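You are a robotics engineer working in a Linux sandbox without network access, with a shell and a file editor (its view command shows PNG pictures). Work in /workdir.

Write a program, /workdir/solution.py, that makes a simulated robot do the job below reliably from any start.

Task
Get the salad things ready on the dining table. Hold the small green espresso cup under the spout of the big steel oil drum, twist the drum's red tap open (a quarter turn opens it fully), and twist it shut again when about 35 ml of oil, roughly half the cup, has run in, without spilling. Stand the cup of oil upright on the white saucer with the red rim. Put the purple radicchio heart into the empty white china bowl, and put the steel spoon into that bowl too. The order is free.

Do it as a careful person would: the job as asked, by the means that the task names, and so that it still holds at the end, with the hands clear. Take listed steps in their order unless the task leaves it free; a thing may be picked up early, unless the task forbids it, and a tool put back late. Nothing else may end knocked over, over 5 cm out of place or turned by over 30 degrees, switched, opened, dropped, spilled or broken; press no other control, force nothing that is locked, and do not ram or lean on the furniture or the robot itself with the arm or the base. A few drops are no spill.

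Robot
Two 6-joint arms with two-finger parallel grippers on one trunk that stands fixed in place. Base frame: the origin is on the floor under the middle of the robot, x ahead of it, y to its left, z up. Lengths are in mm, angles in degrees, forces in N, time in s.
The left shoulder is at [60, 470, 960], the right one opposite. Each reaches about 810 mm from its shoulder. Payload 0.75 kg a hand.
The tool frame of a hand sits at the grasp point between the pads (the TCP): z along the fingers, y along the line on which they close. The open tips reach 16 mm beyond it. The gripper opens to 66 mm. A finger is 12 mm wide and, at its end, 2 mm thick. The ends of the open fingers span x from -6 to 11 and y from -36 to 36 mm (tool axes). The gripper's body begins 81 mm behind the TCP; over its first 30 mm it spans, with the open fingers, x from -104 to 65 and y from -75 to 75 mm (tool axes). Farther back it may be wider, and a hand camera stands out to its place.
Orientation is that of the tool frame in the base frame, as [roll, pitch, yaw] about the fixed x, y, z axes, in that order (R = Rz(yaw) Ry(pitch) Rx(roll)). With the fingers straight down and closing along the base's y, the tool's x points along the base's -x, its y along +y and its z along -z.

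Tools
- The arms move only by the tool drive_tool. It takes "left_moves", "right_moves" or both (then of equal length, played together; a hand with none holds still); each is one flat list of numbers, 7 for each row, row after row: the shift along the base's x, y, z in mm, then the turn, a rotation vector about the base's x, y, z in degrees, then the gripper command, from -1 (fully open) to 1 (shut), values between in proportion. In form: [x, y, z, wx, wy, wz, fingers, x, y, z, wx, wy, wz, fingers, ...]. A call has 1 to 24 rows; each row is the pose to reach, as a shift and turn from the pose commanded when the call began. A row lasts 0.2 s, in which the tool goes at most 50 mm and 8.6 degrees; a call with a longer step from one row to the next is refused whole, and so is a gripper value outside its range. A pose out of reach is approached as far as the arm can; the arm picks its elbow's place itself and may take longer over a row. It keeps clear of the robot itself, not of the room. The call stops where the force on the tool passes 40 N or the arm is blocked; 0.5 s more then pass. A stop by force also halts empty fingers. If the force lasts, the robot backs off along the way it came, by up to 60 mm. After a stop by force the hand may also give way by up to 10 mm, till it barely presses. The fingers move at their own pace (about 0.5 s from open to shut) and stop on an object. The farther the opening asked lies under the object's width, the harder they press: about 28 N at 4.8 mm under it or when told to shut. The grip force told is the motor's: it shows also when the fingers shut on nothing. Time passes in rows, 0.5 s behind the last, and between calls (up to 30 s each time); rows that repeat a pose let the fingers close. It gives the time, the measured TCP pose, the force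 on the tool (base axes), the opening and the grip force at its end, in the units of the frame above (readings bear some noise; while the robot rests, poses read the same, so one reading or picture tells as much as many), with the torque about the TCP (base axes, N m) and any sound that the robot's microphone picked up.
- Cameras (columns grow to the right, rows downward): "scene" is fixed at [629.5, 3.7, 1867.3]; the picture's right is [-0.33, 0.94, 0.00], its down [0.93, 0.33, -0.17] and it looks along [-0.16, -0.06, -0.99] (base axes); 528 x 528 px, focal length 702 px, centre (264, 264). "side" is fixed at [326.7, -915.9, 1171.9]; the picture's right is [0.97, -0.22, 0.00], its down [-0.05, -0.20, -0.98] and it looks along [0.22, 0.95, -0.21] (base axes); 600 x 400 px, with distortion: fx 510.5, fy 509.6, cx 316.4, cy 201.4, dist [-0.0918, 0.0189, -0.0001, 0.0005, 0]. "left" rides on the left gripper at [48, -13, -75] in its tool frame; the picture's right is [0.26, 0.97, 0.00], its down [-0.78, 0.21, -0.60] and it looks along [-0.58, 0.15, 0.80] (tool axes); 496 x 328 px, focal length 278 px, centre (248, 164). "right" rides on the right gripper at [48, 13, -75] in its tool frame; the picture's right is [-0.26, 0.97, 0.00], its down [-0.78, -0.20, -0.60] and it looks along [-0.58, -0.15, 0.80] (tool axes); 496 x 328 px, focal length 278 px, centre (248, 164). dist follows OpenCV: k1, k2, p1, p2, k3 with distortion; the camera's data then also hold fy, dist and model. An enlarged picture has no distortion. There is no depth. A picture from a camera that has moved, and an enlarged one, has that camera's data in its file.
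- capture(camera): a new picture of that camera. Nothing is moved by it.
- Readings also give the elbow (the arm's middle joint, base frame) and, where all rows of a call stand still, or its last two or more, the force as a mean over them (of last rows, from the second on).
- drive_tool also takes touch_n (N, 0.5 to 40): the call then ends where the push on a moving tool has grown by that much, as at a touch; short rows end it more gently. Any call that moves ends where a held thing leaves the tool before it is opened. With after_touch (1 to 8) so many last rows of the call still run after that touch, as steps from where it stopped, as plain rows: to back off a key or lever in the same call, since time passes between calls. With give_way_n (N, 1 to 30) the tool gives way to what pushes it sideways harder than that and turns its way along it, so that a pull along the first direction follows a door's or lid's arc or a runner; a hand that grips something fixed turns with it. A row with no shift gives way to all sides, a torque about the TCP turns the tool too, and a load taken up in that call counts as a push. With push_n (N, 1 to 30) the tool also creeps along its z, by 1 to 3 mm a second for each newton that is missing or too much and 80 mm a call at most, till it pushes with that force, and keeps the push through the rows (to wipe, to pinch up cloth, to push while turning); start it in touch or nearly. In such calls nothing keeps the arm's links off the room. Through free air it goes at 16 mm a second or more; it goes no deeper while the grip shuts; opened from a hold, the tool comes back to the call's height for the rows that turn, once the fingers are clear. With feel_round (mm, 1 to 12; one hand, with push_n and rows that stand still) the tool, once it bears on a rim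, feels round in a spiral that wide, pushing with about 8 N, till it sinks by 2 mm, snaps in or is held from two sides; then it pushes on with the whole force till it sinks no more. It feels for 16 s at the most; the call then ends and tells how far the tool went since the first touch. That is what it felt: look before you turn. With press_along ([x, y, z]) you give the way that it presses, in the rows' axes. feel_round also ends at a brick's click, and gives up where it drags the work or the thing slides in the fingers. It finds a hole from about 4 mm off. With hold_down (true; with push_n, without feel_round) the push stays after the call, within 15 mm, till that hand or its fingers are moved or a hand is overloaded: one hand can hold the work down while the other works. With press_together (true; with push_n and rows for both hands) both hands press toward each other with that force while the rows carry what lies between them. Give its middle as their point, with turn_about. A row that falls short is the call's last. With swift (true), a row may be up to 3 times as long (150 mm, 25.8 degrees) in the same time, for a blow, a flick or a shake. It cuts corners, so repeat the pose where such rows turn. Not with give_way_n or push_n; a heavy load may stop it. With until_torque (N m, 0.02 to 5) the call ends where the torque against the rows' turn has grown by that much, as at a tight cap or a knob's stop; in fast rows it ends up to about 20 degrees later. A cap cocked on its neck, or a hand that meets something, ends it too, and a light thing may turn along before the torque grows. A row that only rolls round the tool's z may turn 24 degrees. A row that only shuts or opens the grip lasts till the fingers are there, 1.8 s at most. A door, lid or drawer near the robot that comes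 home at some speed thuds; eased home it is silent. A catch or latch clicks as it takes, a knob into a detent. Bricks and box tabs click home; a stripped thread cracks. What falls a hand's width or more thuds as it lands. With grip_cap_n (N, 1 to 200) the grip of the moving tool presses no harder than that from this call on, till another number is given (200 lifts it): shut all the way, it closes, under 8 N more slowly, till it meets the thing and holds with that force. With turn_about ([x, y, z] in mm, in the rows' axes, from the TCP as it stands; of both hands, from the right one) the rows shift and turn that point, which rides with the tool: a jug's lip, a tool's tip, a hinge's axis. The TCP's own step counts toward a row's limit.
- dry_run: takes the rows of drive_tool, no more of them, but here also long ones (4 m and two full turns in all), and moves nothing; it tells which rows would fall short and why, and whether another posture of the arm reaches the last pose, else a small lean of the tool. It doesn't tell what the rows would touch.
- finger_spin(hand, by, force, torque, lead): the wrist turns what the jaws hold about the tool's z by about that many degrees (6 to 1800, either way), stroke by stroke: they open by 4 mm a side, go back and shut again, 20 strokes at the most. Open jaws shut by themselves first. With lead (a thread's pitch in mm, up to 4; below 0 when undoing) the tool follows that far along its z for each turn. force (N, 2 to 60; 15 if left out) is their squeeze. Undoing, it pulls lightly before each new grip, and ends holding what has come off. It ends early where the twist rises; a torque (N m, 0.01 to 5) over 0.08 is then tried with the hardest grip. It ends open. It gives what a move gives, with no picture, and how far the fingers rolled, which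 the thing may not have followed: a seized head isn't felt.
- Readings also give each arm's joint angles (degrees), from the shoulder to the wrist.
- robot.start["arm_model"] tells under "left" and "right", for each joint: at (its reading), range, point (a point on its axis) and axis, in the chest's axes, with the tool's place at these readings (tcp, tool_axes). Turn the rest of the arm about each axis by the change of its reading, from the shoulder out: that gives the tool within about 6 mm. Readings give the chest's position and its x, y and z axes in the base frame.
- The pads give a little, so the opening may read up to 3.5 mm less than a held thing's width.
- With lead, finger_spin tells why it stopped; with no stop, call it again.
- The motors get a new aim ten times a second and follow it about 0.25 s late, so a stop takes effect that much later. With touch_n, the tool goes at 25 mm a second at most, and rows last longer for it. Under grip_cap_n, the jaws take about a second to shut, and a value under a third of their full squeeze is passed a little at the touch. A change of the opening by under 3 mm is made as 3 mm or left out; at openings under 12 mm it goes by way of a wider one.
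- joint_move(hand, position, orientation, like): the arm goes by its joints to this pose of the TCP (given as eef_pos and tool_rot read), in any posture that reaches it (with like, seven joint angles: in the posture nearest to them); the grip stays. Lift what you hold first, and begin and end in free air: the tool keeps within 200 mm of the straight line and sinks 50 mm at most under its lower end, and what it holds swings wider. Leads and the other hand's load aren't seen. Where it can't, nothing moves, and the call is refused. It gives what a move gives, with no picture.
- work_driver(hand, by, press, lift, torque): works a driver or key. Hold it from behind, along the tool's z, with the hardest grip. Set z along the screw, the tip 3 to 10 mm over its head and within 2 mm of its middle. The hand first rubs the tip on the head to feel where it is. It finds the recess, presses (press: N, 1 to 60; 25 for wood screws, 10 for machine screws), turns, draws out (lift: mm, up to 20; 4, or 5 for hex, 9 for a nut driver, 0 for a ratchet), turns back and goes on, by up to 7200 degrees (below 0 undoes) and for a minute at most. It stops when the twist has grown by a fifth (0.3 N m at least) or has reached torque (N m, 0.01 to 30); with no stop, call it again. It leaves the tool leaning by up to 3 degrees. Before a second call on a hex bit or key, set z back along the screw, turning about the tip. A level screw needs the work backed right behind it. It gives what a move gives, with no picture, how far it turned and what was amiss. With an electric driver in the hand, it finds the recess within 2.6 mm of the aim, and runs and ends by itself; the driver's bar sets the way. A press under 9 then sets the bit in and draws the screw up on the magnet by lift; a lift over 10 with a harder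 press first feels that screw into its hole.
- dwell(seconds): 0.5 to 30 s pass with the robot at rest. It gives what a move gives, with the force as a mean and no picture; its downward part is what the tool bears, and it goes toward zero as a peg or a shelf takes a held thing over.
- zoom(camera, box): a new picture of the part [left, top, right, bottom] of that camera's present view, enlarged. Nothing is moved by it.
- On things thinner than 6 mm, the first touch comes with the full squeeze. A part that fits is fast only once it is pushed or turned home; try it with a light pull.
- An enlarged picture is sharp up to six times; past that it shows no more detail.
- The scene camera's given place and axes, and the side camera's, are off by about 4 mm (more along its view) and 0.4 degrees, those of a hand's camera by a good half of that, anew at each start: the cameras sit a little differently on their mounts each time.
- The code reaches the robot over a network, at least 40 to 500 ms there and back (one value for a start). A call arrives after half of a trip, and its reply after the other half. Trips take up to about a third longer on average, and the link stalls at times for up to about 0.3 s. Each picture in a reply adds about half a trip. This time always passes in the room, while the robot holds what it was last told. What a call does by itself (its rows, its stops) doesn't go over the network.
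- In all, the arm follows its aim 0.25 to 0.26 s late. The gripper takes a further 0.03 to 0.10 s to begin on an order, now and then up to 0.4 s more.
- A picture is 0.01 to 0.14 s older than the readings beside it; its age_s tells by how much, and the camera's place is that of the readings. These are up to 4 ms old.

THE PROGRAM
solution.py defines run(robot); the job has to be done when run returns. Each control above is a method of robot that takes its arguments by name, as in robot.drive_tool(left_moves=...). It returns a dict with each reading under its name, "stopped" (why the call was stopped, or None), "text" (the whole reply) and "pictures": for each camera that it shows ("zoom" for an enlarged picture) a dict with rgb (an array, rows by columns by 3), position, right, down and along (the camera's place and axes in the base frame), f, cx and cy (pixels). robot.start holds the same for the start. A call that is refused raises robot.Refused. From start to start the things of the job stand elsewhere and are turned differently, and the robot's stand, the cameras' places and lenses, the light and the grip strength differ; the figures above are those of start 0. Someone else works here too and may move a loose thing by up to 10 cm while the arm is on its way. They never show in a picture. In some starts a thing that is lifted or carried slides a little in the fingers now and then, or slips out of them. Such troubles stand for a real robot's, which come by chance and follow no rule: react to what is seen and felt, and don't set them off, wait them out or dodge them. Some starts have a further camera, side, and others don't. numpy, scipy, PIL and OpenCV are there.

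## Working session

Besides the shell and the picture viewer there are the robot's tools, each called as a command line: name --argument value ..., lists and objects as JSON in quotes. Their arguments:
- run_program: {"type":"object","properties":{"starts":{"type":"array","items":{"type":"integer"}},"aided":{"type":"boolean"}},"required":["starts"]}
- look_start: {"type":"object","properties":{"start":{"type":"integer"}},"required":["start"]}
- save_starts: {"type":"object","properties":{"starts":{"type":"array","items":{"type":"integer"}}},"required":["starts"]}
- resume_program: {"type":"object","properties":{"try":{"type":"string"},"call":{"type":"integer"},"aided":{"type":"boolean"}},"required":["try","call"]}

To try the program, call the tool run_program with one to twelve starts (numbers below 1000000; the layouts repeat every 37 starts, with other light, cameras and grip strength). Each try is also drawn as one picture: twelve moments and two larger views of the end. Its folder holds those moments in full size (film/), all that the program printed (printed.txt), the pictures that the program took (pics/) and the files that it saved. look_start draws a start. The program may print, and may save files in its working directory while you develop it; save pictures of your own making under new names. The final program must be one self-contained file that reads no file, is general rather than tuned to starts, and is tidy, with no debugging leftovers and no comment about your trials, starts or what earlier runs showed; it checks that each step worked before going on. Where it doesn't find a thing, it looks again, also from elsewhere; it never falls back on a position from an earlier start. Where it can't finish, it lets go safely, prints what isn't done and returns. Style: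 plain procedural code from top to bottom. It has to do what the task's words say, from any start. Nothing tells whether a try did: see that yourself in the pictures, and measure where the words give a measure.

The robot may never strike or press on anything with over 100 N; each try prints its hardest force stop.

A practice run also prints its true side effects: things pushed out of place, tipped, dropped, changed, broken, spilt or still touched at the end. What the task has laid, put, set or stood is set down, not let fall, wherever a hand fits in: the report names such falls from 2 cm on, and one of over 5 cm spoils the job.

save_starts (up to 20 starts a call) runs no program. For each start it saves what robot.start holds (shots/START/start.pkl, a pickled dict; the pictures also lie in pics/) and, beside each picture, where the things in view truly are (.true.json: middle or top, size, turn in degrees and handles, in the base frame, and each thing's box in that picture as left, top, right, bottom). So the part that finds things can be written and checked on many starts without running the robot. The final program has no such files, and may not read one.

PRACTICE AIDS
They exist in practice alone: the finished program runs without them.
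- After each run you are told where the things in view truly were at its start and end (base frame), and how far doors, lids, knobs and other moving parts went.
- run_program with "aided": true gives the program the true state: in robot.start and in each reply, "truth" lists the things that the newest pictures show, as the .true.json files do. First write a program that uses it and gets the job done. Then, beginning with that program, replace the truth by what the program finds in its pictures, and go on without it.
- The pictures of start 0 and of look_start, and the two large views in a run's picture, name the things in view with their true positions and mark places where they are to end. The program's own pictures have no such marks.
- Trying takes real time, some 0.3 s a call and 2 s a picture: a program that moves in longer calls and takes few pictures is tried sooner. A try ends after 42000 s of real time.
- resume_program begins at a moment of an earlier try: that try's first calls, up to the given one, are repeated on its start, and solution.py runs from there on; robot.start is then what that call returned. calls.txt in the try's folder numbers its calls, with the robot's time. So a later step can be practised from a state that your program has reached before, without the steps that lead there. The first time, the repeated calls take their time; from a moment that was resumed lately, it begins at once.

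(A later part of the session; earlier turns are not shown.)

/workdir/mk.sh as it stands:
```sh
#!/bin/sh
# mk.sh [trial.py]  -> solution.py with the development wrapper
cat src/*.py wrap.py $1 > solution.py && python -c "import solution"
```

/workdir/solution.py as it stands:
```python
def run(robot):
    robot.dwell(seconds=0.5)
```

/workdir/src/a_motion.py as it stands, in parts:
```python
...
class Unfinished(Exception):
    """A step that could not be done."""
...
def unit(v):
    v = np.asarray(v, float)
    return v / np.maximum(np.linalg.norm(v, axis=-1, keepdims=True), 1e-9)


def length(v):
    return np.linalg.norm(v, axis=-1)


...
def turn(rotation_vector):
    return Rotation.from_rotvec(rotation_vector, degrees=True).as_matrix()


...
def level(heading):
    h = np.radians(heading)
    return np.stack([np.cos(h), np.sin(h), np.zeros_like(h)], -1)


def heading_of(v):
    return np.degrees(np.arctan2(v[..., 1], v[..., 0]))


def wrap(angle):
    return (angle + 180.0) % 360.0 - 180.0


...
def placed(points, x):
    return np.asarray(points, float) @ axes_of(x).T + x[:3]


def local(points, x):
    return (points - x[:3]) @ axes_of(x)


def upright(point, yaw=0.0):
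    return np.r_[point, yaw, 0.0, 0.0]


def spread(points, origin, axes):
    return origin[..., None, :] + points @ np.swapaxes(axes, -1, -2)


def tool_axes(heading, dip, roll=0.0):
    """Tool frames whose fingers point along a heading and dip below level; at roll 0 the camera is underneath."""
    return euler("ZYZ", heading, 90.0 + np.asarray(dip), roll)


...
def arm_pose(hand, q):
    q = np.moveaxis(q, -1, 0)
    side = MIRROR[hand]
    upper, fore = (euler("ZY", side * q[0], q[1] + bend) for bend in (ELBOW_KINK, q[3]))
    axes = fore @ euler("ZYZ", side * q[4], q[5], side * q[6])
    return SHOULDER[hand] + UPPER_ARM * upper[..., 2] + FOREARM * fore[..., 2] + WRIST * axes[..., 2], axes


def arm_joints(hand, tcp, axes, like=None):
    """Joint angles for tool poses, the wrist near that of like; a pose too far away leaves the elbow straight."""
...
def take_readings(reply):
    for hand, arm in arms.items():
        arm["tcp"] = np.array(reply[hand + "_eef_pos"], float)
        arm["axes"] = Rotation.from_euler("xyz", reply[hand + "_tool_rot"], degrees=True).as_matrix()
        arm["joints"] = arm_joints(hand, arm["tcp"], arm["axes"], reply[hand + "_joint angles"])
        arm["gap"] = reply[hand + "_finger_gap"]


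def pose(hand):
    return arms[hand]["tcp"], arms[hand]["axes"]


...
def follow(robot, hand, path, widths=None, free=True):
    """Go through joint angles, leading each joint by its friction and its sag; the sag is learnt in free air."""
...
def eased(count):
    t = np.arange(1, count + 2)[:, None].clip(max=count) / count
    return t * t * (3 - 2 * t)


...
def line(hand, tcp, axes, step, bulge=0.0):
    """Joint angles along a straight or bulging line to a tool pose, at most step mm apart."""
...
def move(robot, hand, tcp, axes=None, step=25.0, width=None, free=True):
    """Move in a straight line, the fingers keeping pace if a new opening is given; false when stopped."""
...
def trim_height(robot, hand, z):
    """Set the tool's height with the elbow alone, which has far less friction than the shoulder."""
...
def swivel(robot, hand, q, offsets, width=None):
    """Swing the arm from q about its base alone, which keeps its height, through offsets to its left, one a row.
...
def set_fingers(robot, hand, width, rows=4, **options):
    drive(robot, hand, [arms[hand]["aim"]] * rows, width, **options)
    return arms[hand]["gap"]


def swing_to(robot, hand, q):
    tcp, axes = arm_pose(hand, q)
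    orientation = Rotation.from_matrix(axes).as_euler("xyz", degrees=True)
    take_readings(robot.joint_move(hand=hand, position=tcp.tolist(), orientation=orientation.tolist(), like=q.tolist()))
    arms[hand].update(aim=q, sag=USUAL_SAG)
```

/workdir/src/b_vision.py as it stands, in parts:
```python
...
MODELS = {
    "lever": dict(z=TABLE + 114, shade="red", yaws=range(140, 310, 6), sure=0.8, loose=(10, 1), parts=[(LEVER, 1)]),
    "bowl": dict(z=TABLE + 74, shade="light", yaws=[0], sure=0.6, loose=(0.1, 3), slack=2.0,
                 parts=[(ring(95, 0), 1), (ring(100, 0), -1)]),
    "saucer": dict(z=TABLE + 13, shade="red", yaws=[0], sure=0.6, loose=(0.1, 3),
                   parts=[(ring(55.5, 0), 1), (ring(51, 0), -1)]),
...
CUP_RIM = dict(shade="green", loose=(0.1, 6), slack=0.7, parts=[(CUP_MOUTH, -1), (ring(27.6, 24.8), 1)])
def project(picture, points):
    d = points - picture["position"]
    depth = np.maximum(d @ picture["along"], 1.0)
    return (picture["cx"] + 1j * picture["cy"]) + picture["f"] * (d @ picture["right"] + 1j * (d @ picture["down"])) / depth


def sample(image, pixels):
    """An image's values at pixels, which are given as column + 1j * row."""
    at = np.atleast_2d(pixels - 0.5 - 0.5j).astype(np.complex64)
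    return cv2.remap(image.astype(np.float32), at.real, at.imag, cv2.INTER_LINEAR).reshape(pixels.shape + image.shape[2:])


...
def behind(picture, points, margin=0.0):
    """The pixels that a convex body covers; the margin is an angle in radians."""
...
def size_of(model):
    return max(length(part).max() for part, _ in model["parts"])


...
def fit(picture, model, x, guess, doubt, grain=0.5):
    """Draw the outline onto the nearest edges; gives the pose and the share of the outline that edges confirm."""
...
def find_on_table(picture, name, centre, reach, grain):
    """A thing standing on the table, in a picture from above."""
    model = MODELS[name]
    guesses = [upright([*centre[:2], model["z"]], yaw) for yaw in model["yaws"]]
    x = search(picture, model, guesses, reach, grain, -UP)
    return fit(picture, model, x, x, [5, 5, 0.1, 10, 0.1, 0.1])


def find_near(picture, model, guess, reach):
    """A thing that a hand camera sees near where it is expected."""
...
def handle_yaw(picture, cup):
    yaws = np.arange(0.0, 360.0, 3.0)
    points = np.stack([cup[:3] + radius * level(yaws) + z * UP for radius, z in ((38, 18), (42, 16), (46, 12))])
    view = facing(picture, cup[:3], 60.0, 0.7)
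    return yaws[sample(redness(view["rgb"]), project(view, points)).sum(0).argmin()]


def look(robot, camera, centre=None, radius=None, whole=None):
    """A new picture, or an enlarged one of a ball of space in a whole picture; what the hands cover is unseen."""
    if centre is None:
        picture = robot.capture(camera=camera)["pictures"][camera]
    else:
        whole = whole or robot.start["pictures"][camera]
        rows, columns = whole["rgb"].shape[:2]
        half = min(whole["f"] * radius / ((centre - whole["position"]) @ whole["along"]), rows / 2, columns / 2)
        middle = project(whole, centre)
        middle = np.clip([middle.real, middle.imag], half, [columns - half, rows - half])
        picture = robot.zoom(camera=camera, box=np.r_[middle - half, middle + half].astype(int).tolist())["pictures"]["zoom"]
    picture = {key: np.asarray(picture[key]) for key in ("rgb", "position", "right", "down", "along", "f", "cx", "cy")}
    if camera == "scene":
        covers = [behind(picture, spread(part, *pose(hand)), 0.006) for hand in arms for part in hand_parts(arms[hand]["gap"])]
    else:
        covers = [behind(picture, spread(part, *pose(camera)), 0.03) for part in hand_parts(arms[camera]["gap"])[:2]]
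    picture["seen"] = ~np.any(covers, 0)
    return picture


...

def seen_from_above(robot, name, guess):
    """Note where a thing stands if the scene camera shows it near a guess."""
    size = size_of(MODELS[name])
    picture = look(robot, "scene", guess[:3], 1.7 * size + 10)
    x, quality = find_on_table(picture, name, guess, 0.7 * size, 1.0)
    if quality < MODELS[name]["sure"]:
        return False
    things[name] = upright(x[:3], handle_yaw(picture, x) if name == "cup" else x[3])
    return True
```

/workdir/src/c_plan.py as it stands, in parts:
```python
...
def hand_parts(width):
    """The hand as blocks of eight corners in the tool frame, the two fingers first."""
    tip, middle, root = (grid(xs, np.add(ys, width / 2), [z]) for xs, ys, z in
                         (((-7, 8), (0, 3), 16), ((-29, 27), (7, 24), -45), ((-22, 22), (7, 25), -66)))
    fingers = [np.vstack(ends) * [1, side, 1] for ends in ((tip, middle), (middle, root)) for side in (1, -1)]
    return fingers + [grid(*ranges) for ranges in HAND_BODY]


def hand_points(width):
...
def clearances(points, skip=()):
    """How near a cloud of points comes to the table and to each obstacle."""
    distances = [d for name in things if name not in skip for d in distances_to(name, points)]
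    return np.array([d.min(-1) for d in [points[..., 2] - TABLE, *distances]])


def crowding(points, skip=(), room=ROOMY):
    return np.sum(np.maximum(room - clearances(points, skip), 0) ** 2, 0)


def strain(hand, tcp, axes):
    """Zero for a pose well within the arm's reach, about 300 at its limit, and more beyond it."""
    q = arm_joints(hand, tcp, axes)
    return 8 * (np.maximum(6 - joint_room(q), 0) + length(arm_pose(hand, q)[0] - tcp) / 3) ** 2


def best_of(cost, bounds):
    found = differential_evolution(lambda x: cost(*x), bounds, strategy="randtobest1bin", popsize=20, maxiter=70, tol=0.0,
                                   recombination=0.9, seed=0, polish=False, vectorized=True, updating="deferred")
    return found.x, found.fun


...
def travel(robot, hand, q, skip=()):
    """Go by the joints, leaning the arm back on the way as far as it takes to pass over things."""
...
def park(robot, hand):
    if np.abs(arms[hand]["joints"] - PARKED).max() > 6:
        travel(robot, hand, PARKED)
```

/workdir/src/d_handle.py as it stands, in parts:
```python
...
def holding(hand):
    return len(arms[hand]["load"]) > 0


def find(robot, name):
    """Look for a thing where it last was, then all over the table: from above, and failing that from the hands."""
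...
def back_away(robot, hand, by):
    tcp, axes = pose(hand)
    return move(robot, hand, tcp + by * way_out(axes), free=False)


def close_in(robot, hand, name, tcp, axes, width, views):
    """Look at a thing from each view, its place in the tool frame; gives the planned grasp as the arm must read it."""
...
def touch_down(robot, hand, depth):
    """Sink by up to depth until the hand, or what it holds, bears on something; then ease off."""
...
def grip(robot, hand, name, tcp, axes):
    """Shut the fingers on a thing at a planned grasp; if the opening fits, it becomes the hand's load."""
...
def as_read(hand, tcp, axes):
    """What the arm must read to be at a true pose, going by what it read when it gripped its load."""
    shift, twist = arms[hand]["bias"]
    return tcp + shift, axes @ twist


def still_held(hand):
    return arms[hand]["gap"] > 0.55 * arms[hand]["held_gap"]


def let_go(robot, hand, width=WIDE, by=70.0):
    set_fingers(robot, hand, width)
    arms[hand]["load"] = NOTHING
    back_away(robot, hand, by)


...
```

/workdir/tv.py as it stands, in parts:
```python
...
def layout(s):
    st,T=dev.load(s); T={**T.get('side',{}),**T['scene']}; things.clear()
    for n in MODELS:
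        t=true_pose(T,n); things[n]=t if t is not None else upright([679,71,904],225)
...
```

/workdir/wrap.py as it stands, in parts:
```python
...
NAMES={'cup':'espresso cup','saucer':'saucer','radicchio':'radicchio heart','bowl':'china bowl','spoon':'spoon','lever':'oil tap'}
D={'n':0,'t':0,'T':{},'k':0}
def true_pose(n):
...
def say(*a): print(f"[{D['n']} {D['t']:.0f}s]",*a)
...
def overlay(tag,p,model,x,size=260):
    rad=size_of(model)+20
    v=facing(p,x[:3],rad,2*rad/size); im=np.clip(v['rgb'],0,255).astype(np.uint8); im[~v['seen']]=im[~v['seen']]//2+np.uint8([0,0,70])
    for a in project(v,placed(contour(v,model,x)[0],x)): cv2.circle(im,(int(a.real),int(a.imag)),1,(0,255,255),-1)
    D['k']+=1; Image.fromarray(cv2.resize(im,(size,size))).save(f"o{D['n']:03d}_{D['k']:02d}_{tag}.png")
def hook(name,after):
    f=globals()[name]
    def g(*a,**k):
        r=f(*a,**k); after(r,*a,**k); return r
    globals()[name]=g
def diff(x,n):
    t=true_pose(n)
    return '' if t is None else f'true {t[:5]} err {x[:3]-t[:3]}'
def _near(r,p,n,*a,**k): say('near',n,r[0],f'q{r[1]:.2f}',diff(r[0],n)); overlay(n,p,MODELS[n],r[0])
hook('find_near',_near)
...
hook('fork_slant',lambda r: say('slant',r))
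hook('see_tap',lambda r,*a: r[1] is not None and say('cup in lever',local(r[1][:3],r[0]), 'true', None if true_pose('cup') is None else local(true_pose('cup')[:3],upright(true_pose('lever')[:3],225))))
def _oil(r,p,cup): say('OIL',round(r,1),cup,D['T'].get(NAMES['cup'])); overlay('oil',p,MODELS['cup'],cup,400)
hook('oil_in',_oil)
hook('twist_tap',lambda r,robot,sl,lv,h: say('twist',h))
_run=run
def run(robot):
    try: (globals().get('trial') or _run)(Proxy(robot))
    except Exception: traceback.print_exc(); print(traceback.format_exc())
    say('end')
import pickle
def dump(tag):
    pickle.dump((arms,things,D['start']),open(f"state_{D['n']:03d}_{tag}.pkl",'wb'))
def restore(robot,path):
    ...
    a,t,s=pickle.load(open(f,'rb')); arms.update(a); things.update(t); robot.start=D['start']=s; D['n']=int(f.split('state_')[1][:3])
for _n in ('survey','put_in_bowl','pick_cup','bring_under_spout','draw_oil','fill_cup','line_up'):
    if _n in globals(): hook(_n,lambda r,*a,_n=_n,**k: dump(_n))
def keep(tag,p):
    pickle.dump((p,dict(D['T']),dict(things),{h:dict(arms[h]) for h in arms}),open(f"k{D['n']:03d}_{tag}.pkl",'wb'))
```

```bash
cd /workdir; python - <<'E'
b=open('src/b_vision.py').read()
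b=b.replace('''        covers = [behind(picture, spread(part, *pose(hand)), 0.006) for hand in arms for part in hand_parts(arms[hand]["gap"])]
''','''        parts = [spread(part, *pose(hand)) for hand in arms for part in hand_parts(arms[hand]["gap"])]
        covers = [behind(picture, part, 0.006) for part in parts if centre is None or part[:, 2].max() > centre[2]]
''')
i=b.index('def seen_from_above')
b=b[:i]+'''def from_above(robot, name, guess):
    """A thing's pose, if the scene camera shows it near a guess."""
    size = size_of(MODELS[name])
    picture = look(robot, "scene", guess[:3], 1.7 * size + 10)
    x, quality = find_on_table(picture, name, guess, 0.7 * size, 1.0)
    if quality < MODELS[name]["sure"]:
        return None
    return upright(x[:3], handle_yaw(picture, x) if name == "cup" else x[3])


def seen_from_above(robot, name, guess):
    x = from_above(robot, name, guess)
    if x is not None:
        things[name] = x
    return x is not None
'''
open('src/b_vision.py','w').write(b)
E
cat > src/e_oil.py <<'E'


# The cup

CUP_DIP = 30.0
UNDER_SPOUT = np.array([4.0, -8.0, -88.0])
SLIDE = 40.0


def cup_grasp(centre, heading):
    return centre + 14 * UP - 2 * level(heading), tool_axes(heading, CUP_DIP)


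def best_heading(centre, usual, skip, handle=None):
    """The way for the left hand to point at a cup: clear of things, and with the fingers clear of the handle."""
    def cost(heading):
        tcp, axes = cup_grasp(centre, heading)
        crowd = sum(crowding(spread(hand_points(WIDE), tcp - back * axes[..., 2], axes), skip) for back in (0, 50))
        off = 0.0 if handle is None else np.abs(wrap(handle - heading))
        return (crowd + strain("left", tcp, axes) + 0.05 * (heading - usual) ** 2
                + 3 * np.maximum(np.minimum(off - 42, 158 - off), 0) ** 2)

    headings = usual + np.arange(-70.0, 71.0, 2.0)
    return headings[cost(headings).argmin()]


def pick_cup(robot):
    find(robot, "cup")
    cup = things["cup"]
    tcp, axes = cup_grasp(cup[:3], best_heading(cup[:3], heading_of(cup[:3] - SHOULDER["left"]), ["cup"], cup[3]))
    goal = close_in(robot, "left", "cup", tcp, axes, WIDE, [(-8, 0, 60), (-3, 0, 28)])
    return goal and move(robot, "left", *goal, step=8.0, free=False) and grip(robot, "left", "cup", tcp, axes)


def move_cup(robot, centre, heading):
    """Carry the cup upright to a place, in a line that bulges out round the tap as far as it must."""
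    arm = arms["left"]
    goal = as_read("left", *cup_grasp(centre, heading))
    points = np.vstack([hand_points(arm["gap"]), arm["load"]])
    paths = [line("left", *goal, 12.0, bulge * level(things["lever"][3])) for bulge in (0, 30, 60, 90)]
    crowd = [crowding(spread(points, *arm_pose("left", path)) - arm["bias"][0], room=8.0).max() for path in paths]
    return follow(robot, "left", paths[np.argmin(np.add(crowd, [0, 20, 30, 40]))]) and still_held("left")


def lift_cup(robot, by):
    return move(robot, "left", pose("left")[0] + by * UP, step=8.0) and still_held("left")


def slide_cup(robot, by):
    swivel(robot, "left", arms["left"]["joints"], by * eased(9)[:, 0])
    return still_held("left")


def cup_offset(robot):
    """How far the cup's middle is from its place under the spout."""
    under = placed(UNDER_SPOUT, things["lever"])
    cup = from_above(robot, "cup", under)
    return np.inf if cup is None else length(cup[:2] - under[:2])


def stand_beside_spout(robot):
    """Standing the cup there sets it upright and tells the table's height; it is then located and gripped anew."""
    heading = things["lever"][3] + 102
    beside = placed(UNDER_SPOUT, things["lever"]) - 58 * level(heading)
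    if not (lift_cup(robot, 26.0) and move_cup(robot, beside + 26 * UP, heading) and lift_cup(robot, -14.0)
            and touch_down(robot, "left", 36.0) and still_held("left")):
        return False
    set_fingers(robot, "left", WIDE)
    arms["left"]["load"] = NOTHING
    return seen_from_above(robot, "cup", beside) and grip(robot, "left", "cup", *cup_grasp(things["cup"][:3], heading))


def hold_under_spout(robot):
    """The spout is barely higher than the cup, so the cup is slid in from the front, just off the table."""
    out = placed(UNDER_SPOUT, things["lever"]) - SHOULDER["left"]
    swing = -np.degrees(SLIDE / length(out[:2]))
    front, heading = SHOULDER["left"] + turn(swing * UP) @ out, things["lever"][3] + 102 + swing
    standing = arms["left"]["tcp"][2]
    if not (lift_cup(robot, 8.0) and move_cup(robot, front + 7 * UP, heading) and move_cup(robot, front + 5 * UP, heading)):
        return False
    trim_height(robot, "left", standing + 4.0)
    if slide_cup(robot, SLIDE) and cup_offset(robot) < 8:
        return True
    slide_cup(robot, -SLIDE)
    return False


# The tap

OIL_ML, MOST_AT_ONCE, USUAL_FLOW = 35.0, 15.0, 10.0
FORK, FORK_OPEN = 26.0, 38.0
OPEN_ANGLE = 36.0
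PRESS = 15.0
WATCH = np.array([125.0, 85.0, 92.0])
CUP_INSIDE = np.array([[-22.0, 13.5], [-10.4, 22.0], [7.0, 23.9], [25.0, 24.9]])


def fork_pose(lever, slant, offset=(0.0, 0.0, 0.0)):
    """The right hand, camera on top, with its fingertips astride the lever or at an offset in the lever's frame."""
    skew, dip = slant
    axes = tool_axes(lever[3] + 180 + skew, dip, 180.0)
    tips = np.stack([36 - 0.22 * skew, -0.15 * skew, 0 * skew - 3], -1) + offset
    return placed(tips, lever) - 16 * axes[..., 2], axes


def fork_slant():
    """Skew and dip keep the right hand off the left one; as much of them as the arm's reach allows."""
    def cost(skew, dip):
        return strain("right", *fork_pose(things["lever"], (skew, dip), (-10, 0, 8))) - 10 * skew - 8 * dip

    return best_of(cost, [(0, 18), (15, 30)])[0]


def watch_pose(lever):
    """The right hand with its camera looking past the lever at the cup's far wall."""
    axes = tool_axes(lever[3] + 206, 26.0, 180.0)
    return placed(WATCH, lever) - axes @ [48, 13, -75], axes


def feel_lever(robot, slant):
    """The lever's place as the right arm reads it: seen from two places, and its top felt with the fingertips."""
    lever = things["lever"]
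    for reach in (35.0, 15.0):
        picture = look(robot, "right")
        seen, quality = find_near(picture, MODELS["lever"], lever, reach)
        if quality < 0.55:
            return None
        lever = upright(placed([33, 0, 0], seen) - 33 * level(lever[3]), lever[3])
        move(robot, "right", *fork_pose(lever, slant, (0, 0, 34)), step=12.0, width=54.0)
    set_fingers(robot, "right", 6.0, grip_cap_n=30.0)
    touched = arms["right"]["gap"] < 9 and touch_down(robot, "right", 42.0)
    tcp, axes = pose("right")
    lever[2] = (tcp + axes @ [-6.5, 0, 16])[2] - 6
    seen = fit(picture, MODELS["lever"], seen, np.r_[seen[:2], lever[2], seen[3], 0, 0], [10, 10, 0.1, 10, 1, 1])[0]
    move(robot, "right", tcp + 12 * UP, step=8.0, free=False)
    return upright(placed([33, 0, 0], seen) - 33 * level(lever[3]), lever[3]) if touched else None


def straddle(robot, lever, slant, angle):
    """Come in along the lever, which stands open by that angle, with a finger on either side of it."""
    aside = 40 * np.sin(np.radians(angle))
    for offset in ((36, aside + 6, 0), (0, aside, 0)):
        tcp, axes = fork_pose(lever, slant, offset)
        move(robot, "right", tcp, axes, step=10.0, width=FORK_OPEN)
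        trim_height(robot, "right", tcp[2])
    return arms["right"]["joints"], aside


def press_shut(robot, q, stop, extra=PRESS):
    """Push the lever against its stop, which is expected at a sideways offset from q; gives the offset reached."""
    return swivel(robot, "right", q, [stop - 3, stop + extra / 2] + [stop + extra] * 2, FORK)


def withdraw(robot, lever, slant, q, stop):
    swivel(robot, "right", q, [stop - 4] * 3, FORK_OPEN)
    move(robot, "right", *fork_pose(lever, slant, (36, 6, 0)), step=10.0)
    move(robot, "right", *watch_pose(lever), step=15.0, width=WIDE)


def twist_tap(robot, lever, slant, rows):
    """Feel the stop, then swing the lever open, hold it for so many rows and swing it shut, all in one call."""
    q, _ = straddle(robot, lever, slant, 0.0)
    stop = press_shut(robot, q, 4.0)
    felt = stop < 4.0 + PRESS - 6
    if felt:
        tcp, axes = pose("right")
        arm = local(tcp + 16 * axes[:, 2], lever)[0] + 0.22 * slant[0]
        stroke = arm * np.tan(np.radians(OPEN_ANGLE)) + FORK - 8
        offsets = stop + np.r_[-4, -0.6 * stroke, [-stroke] * (rows + 1), -0.5 * stroke, -2, PRESS / 2, [PRESS] * 2]
        if swivel(robot, "right", q, offsets) < stop - 1.2:
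            press_shut(robot, q, stop, 1.6 * PRESS)
    withdraw(robot, lever, slant, q, stop)
    return felt


def make_sure_shut(robot, lever, slant):
    """Check the lever from above and push it shut again if it stands open."""
    for attempt in range(4):
        seen = from_above(robot, "lever", things["lever"])
        angle = 0.0 if seen is None else wrap(seen[3] - things["lever"][3])
        if seen is not None and angle < 2.0:
            return
        q, aside = straddle(robot, lever, slant, angle)
        withdraw(robot, lever, slant, q, press_shut(robot, q, aside + 4, PRESS + 5 * attempt))
    raise Unfinished("the tap could not be shut")


def oil_in(picture, cup):
    """Millilitres in the cup, from the height at which its far wall turns from white to the oil's olive."""
    heights = np.arange(-20.0, 22.0, 0.25)
    radii = np.interp(heights, *CUP_INSIDE.T)
    eye = local(picture["position"], cup)
    wall = radii[:, None, None] * level(heading_of(-eye) + np.arange(-70, 71, 2)) + heights[:, None, None] * UP
    at_rim = wall + (eye - wall) * (25.3 - wall[..., 2:]) / (eye[2] - wall[..., 2:])
    visible = length(at_rim[..., :2]) < 23
    visible = visible[6:] & visible[:-6]
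    blue = np.log(sample(cv2.GaussianBlur(picture["rgb"][..., 2], (0, 0), 1.0), project(picture, placed(wall, cup))) + 10)
    score = np.sum(np.clip(blue[6:] - blue[:-6], -0.4, 0.4) * visible, 1) / np.maximum(visible.sum(1), 25)
    if score.max() < 0.2:
        return 0.0
    return float(np.pi * np.sum(radii[:score.argmax() + 3] ** 2) * 0.25 / 1000 + 4.0)


def measure_oil(robot, lever):
    cup = upright(placed(UNDER_SPOUT + 4 * UP, lever))
    for _ in range(3):
        picture = look(robot, "right", cup[:3] + 20 * UP, 50.0, look(robot, "right"))
        seen = find_near(picture, CUP_RIM, cup, 20.0)[0]
        seen, quality = fit(picture, CUP_RIM, seen, upright(seen[:3]), [10, 10, 10, 0.1, 6, 6], 0.3)
        if quality > 0.5:
            return oil_in(picture, seen)
        move(robot, "right", pose("right")[0] + 12 * level(lever[3] + 90) + 6 * UP, step=12.0)
    raise Unfinished("the cup's inside could not be seen")


def draw_oil(robot):
    """Let the oil in by brisk turns of the tap, each timed by what the earlier ones brought."""
    slant, lever = fork_slant(), None
    tcp, axes = watch_pose(things["lever"])
    swing_to(robot, "right", arm_joints("right", arm_pose("right", PARKED)[0] + [60, 120, 0], tool_axes(30.0, 25.0, 180.0)))
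    travel(robot, "right", arm_joints("right", tcp + 25 * UP, axes))
    oil, seconds, flow = 0.0, 0.0, USUAL_FLOW
    for _ in range(9):
        if lever is None:
            move(robot, "right", tcp + 20 * UP, axes, width=WIDE)
            lever = feel_lever(robot, slant)
            if lever is None:
                continue
            move(robot, "right", *fork_pose(lever, slant, (36, 6, 24)), step=12.0)
        rows = int(np.clip(round(min(OIL_ML - oil, MOST_AT_ONCE) / flow / 0.2 - 2), 0, 14))
        if seconds + 0.2 * rows > 7.0 or not still_held("left") or cup_offset(robot) > 12:
            break
        if not twist_tap(robot, lever, slant, rows):
            lever = None
            continue
        make_sure_shut(robot, lever, slant)
        seconds += 0.2 * (rows + 2)
        oil = measure_oil(robot, lever)
        flow = max(oil / seconds, USUAL_FLOW / 2)
        if oil > OIL_ML - 2.5:
            break
    back_away(robot, "right", 90.0)
    swing_to(robot, "right", PARKED)
    return oil


def fill_cup(robot):
    for _ in range(4):
        find(robot, "lever")
        if pick_cup(robot) and stand_beside_spout(robot) and hold_under_spout(robot):
            draw_oil(robot)
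            slide_cup(robot, -SLIDE)
            return
        let_go(robot, "left")
        park(robot, "left")
    raise Unfinished("the cup could not be held")


def set_on_saucer(robot):
    """Carry the cup over the saucer, make sure that the saucer is still there, and stand the cup on it."""
    if not lift_cup(robot, 22.0):
        return
    for _ in range(3):
        saucer = things["saucer"]
        over = saucer[:3] + 39 * UP
        heading = best_heading(over - 18 * UP, heading_of(over - SHOULDER["left"]), [])
        if not move_cup(robot, over, heading):
            return
        find(robot, "saucer")
        if length(things["saucer"][:3] - saucer[:3]) < 5:
            lift_cup(robot, -8.0)
            touch_down(robot, "left", 36.0)
            return
    raise Unfinished("the saucer did not stay in one place")


def stands_on_saucer(robot):
    find(robot, "saucer")
    return (seen_from_above(robot, "cup", things["saucer"])
            and length(things["cup"][:2] - things["saucer"][:2]) < 14)


def serve_cup(robot):
    for _ in range(4):
        find(robot, "saucer")
        if holding("left") or pick_cup(robot):
            set_on_saucer(robot)
        let_go(robot, "left")
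        park(robot, "left")
        if stands_on_saucer(robot):
            return
    raise Unfinished("the cup could not be stood on the saucer")
E
python - <<'E'
w=open('/workdir/wrap.py').read()
w=w.replace('''def _near(r,p,n,*a,**k): say('near',n,r[0],f'q{r[1]:.2f}',diff(r[0],n)); overlay(n,p,MODELS[n],r[0])''','''def _near(r,p,m,*a,**k):
    n=([n for n in MODELS if MODELS[n] is m]+['cup'])[0]; say('near',n,r[0],f'q{r[1]:.2f}',diff(r[0],n)); overlay(n,p,m,r[0])''')
i=w.index("hook('see_tap'"); j=w.index('_run=run')
w=w[:i]+'''def _oil(r,p,cup):
    e=local(p['position'],cup)-25*UP
    say('OIL',round(r,1),cup,f'elev {np.degrees(np.arctan2(e[2],length(e[:2]))):.0f}',D['T'].get(NAMES['cup'])); overlay('oil',p,CUP_RIM,cup,400); keep('oil',p)
hook('oil_in',_oil)
hook('twist_tap',lambda r,robot,lv,sl,h: say('twist',h,r))
hook('feel_lever',lambda r,*a: say('felt',r,'scene',things['lever'],'true',true_pose('lever')))
hook('cup_offset',lambda r,*a: say('cup offset',round(r,1)))
def _swivel(r,robot,hand,q,offs,*a):
    A=arms[hand]; say('  swivel',hand[0],np.array(offs),f'-> {r:.1f}','at',A['tcp'],f"gap {A['gap']:.1f}",'dq',(A['joints']-q).round(2).tolist(),'F',np.round(D['rep'][hand+'_force']),'tap',(D['T'].get('oil tap') or {}).get('now'),(D['T'].get('oil tap') or {}).get('pivot'))
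hook('swivel',_swivel)
'''+w[j:]
w=w.replace("'bring_under_spout','draw_oil','fill_cup','line_up'","'stand_beside_spout','hold_under_spout','draw_oil','fill_cup','feel_lever','measure_oil'")
open('/workdir/wrap.py','w').write(w)
E
cat > tr3.py <<'E'
def pour_out(robot):
    lift_cup(robot,40.)
    t,R=pose('left'); move(robot,'left',t-60*unit(R[:,2]*[1,1,0]),R)
    q=arms['left']['joints']; follow(robot,'left',[q+[0,0,0,0,0,0,k] for k in np.arange(5,150,5)*np.sign(-q[6])]); robot.dwell(seconds=6)
def trial(robot):
    for hand in SHOULDER: arms[hand]=dict(width=WIDE,load=NOTHING)
    take_readings(robot.start)
    for hand in arms: swing_to(robot,hand,PARKED)
    for n in ('lever','bowl','saucer','radicchio','cup'): find(robot,n)
    fill_cup(robot)
    serve_cup(robot)
E
./mk.sh tr3.py; cat > tq.py <<'E'
exec(open('tv.py').read().split("def one")[0])
for s in (7,3,10,14):
    layout(s); lv=things['lever']; sl=fork_slant(); print(s,sl)
    for nm,(t,R) in (('fork',fork_pose(lv,sl)),('hover',fork_pose(lv,sl,(0,0,34))),('way',fork_pose(lv,sl,(36,6,0))),('watch',watch_pose(lv))):
        q=arm_joints('right',t,R); print('  ',nm,local(t,lv),q,round(float(strain('right',t,R))),clearances(spread(hand_points(38),t,R),['cup','spoon','radicchio']).round())
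    c=placed(UNDER_SPOUT,lv); t,R=cup_grasp(c,lv[3]+102); print('   left',arm_joints('left',t,R),strain('left',t,R))
E
python tq.py
```

```text
7 [18. 30.]
   fork [45.2  1.6  5. ] [ 38.9  53.    0.   53.2  53.8  26.  116.5] 0 [ 74.   6.  19.  35.  83. 102. 170. 231. 167.  89. 103.]
   hover [45.2  1.6 39. ] [ 38.9  50.7   0.   51.1  47.1  28.9 124.1] 0 [108.  21.  43.  63.  83. 123. 170. 242. 172. 110. 125.]
   way [81.2  7.6  5. ] [37.8 45.   0.  68.9 69.2 23.2 99.3] 0 [ 74.  13.  51.  65. 119. 133. 189. 246. 138.  83. 105.]
   watch [89. 53. 16.] [30.3 46.9  0.  65.4 75.9 37.2 86.8] 0 [ 75.  36.  78.  92. 132. 143. 155. 292. 102.  49. 147.]
   left [ 37.5  47.5   0.   81.4  23.5  -9.7 -21. ] 1.0357708625067207e-25
3 [ 1.5 18.3]
   fork [50.8  0.2  2. ] [ 39.1  62.3   0.   42.7  64.3   7.9 113.5] 0 [ 44.  11.  27.  41.  94. 109. 203. 208. 174.  98.  90.]
   hover [50.8  0.2 36. ] [ 39.1  59.5   0.   41.7  44.4  10.2 133.7] 0 [ 78.  21.  47.  66.  94. 129. 203. 213. 191. 114. 106.]
   way [86.8  6.2  2. ] [ 38.   52.9   0.   61.7 126.8  10.1  50.1] 0 [ 44.  17.  61.  72. 131. 142. 219. 229. 161.  96.  97.]
   watch [89. 53. 16.] [ 26.8  67.5   0.   24.8  56.7  48.5 111.8] 130 [ 75.  36.  78.  92. 132. 143. 155. 292. 102.  49. 173.]
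   left [33.  58.2  0.  59.1  0.5  2.7 -0.5] 8.329249223624237e-26
10 [ 8.  17.9]
   fork [49.3  0.9  1.9] [ 46.8  62.4   0.   42.8  65.1   6.6 113.1] 0 [ 43.   9.  24.  38.  91. 106. 191. 218. 155.  88.  60.]
   hover [49.3  0.9 35.9] [ 46.8  59.6   0.   41.8  42.2   8.9 136.2] 0 [ 77.  21.  45.  64.  91. 126. 191. 224. 174. 105.  82.]
   way [85.3  6.9  1.9] [ 46.2  52.8   0.   62.2 137.    9.5  40.5] 0 [ 43.  19.  58.  70. 127. 138. 212. 239. 140.  84.  58.]
   watch [89. 53. 16.] [ 36.4  56.9   0.   45.9  62.7  35.1 105.4] 0 [ 75.  36.  78.  92. 132. 143. 155. 292. 102.  49. 143.]
   left [ 30.3  41.9   0.   93.6  -8.6 -15.6   7. ] 1.2206658344966554e-26
14 [ 5.7 18.9]
   fork [49.8  0.7  2.2] [ 42.5  62.1   0.   42.8  61.9   8.8 115.7] 0 [ 46.  10.  25.  40.  92. 107. 195. 215. 163.  91. 110.]
   hover [49.8  0.7 36.2] [ 42.5  59.3   0.   41.6  44.1  11.2 133.8] 0 [ 80.  21.  46.  65.  92. 127. 195. 220. 182. 108. 124.]
   way [85.8  6.7  2.2] [ 41.7  52.5   0.   62.  122.2  10.1  54.4] 0 [ 46.  18.  59.  72. 128. 139. 216. 235. 149.  88. 112.]
   watch [89. 53. 16.] [ 31.5  60.4   0.   39.   60.8  40.9 106.6] 0 [ 75.  36.  78.  92. 132. 143. 155. 292. 102.  48. 181.]
   left [31.8 49.1  0.  78.2 -8.2 -7.3  7.5] 5.762260777550388e-26
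```

```bash
cd /workdir; python - <<'E'
e=open('src/e_oil.py').read()
e=e.replace('def watch_pose(lever):','def watch_pose(lever, slant):').replace('tool_axes(lever[3] + 206, 26.0, 180.0)','tool_axes(lever[3] + 200 + slant[0] / 3, min(slant[1], 27.0), 180.0)')
e=e.replace('*watch_pose(lever)','*watch_pose(lever, slant)').replace('watch_pose(things["lever"])','watch_pose(things["lever"], slant)')
open('src/e_oil.py','w').write(e)
E
sed -i 's/watch_pose(lv)/watch_pose(lv,sl)/' tq.py; python tq.py | grep watch; ./mk.sh tr3.py
```

```text
   watch [90.2 53.6 15.2] [30.3 46.8  0.  65.2 73.9 37.2 88.6] 0 [ 77.  37.  79.  93. 134. 144. 155. 293. 100.  49. 148.]
   watch [77.  53.2 22.9] [27.8 64.1  0.  35.1 71.8 37.6 98.9] 3 [ 65.  28.  68.  83. 123. 137. 156. 292. 111.  55. 166.]
   watch [77.8 51.2 23.3] [37.1 57.2  0.  48.9 82.2 29.3 88.7] 0 [ 65.  28.  69.  84. 122. 137. 155. 290. 110.  54. 136.]
   watch [78.4 52.2 22.3] [32.2 59.7  0.  43.7 75.9 33.7 94.2] 0 [ 66.  29.  69.  84. 123. 138. 155. 291. 112.  54. 175.]
```

run_program --starts '[7]' --aided true

```text
start 7: the program ran to its end; ended at 164 s after 109 calls; force stops 0; side effects: none; picture: runs/022_start7/film.png
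truly, at the start (base frame, mm): espresso cup middle [460.0, 134.0, 816.0], turned 135.0 degrees; saucer middle [374.0, 2.0, 797.0], turned 114.0 degrees; radicchio heart middle [658.0, -35.0, 816.0], turned 135.0 degrees; china bowl middle [700.0, -219.0, 829.0], turned 135.0 degrees; spoon middle [499.0, -81.0, 799.0], turned 23.0 degrees; oil tap middle [592.0, 54.0, 904.0], turned to 0.0 degrees (shut 0.0, open 90.0)
truly, at the end (base frame, mm): espresso cup middle [380.0, 11.0, 824.0], turned 93.0 degrees; saucer middle [374.0, 2.0, 797.0], turned 114.0 degrees; radicchio heart middle [658.0, -35.0, 816.0], turned 135.0 degrees; china bowl middle [700.0, -219.0, 829.0], turned 135.0 degrees; spoon middle [499.0, -81.0, 799.0], turned 23.0 degrees; oil drum middle [718.0, 181.0, 1032.0], turned -45.0 degrees
truly, parts that move: oil tap turns from 0 (shut) to 90 (open) degrees: 0 at the start, 0 to 0 on the way, -0 at the end
, 852.0]}
[92 133s]   r 8 at [564.2 -77.9 994.3] [ 69.  27. 180.] err [ 1.  -0.   0.7] rot 0.3 gap 63.6 q [27. 32. 76. 69. 39. 93.] F [17.  9. -5.] sag [1.6 0.5] 
[94 138s]   swivel l [ -1.4  -5.  -10.4 -16.7 -23.3 -29.6 -35.  -38.6 -40.  -40. ] -> -39.0 at [572.4  37.9 841.2] gap 52.4 dq [3.36, 0.07, 0.0, -0.18, 7.05, -0.01, -6.96] F [ 2. -0. -1.] tap 0.0 [609.0, 71.0, 902.0]
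[95 138s] top saucer [375.   -0.8 803.1  -0.5] q1.00 true [374.   2. 803. 114.   0.] err [ 1.  -2.8  0.1]
[96 140s]   l 7 at [571.6  36.2 861.1] [-40.  33.  -0.] err [-0.6 -0.5 -3. ] rot 0.2 gap 52.4 q [ 40.  44.  79.  48.  -0. -48.] F [ 10.  -8. -14.] sag [1.9 0.4] 
[98 146s]   l 28 at [376.5   1.4 864. ] [-56.  35.   1.] err [ 2.7 -1.3  4.3] rot 0.5 gap 52.4 q [ 56.  28. 108.   1. -12.  -1.] F [ 10. -13.  -9.] sag [1.9 0.1] 
[99 146s] top saucer [374.7  -1.5 803.   -0.2] q1.01 true [374.   2. 803. 114.   0.] err [ 0.7 -3.5  0. ]
[100 148s]   l 4 at [375.6   2.2 855.8] [-56.  35.   1.] err [-0.9  0.8 -0.2] rot 0.2 gap 52.4 q [ 56.  29. 108.   2. -13.  -2.] F [ 1. -1.  4.] sag [1.8 0.3] 
[101 150s]   l 7 at [375.    2.7 848.3] [-56.  35.   1.] err [-0.6  0.5  0.5] rot 0.1 gap 52.4 q [ 56.  30. 109.   1. -14.  -2.] F [-1. -2.  5.] sag [1.8 0.3] 
[102 152s]   l 6 at [375.4   2.6 843.2] [-56.  35.   1.] err [-0.2  0.4  1.4] rot 0.1 gap 52.4 q [ 56.  31. 109.   2. -15.  -2.] F [-4.  8.  6.] sag [1.8 0.3] 
[103 154s]   l 6 at [376.1   1.6 841.7] [-56.  34.   1.] err [ 0.5 -0.6  5.9] rot 0.5 gap 52.4 q [ 56.  32. 109.   1. -16.  -2.] F [-7.  9.  8.] sag [1.8 0.3] 
[104 155s]   l 2 at [376.5   1.6 841.8] [-55.  34.   1.] err [ 0.4 -0.   0.1] rot 0.2 gap 52.4 q [ 56.  32. 108.   2. -16.  -3.] F [-2.  6.  4.] sag [1.8 0.3] 
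[104 155s] touch True
[106 158s]   l 7 at [358.1  27.  911.2] [-55.  33.   0.] err [ 0.2 -1.1  7.1] rot 0.7 gap 66.0 q [ 56.  18. 115.   4. -10.  -4.] F [  9. -12.  -7.] sag [1.8 0.3] 
[107 163s]   l 23 at [ 367.5  415.9 1070.1] [-10.  53.   0.] err [-2.7  0.6 10.2] rot 2.0 gap 66.0 q [ 10. -32. 125.  -0.  50.   0.] F [11. -2.  5.] sag [1.2 0.3] 
[108 163s] top saucer [374.9  -0.4 803.1  -0.6] q1.00 true [374.   2. 803. 114.   0.] err [ 0.9 -2.4  0.1]
[109 163s] top cup [376.9   1.3 816.    0.5] q0.95 true [380.6   0.  824.   93.    0. ] err [-3.7  1.2 -8. ]
[109 163s] on saucer True [376.9   1.3 816.   90.    0.    0. ] {'name': 'espresso cup', 'centre': [380.0, 11.0, 824.0], 'size': [77.0, 55.0, 52.0], 'yaw': 93.0, 'tilt': 0, 'foot_top_z': [798.0, 850.0]}
[109 163s] end
```

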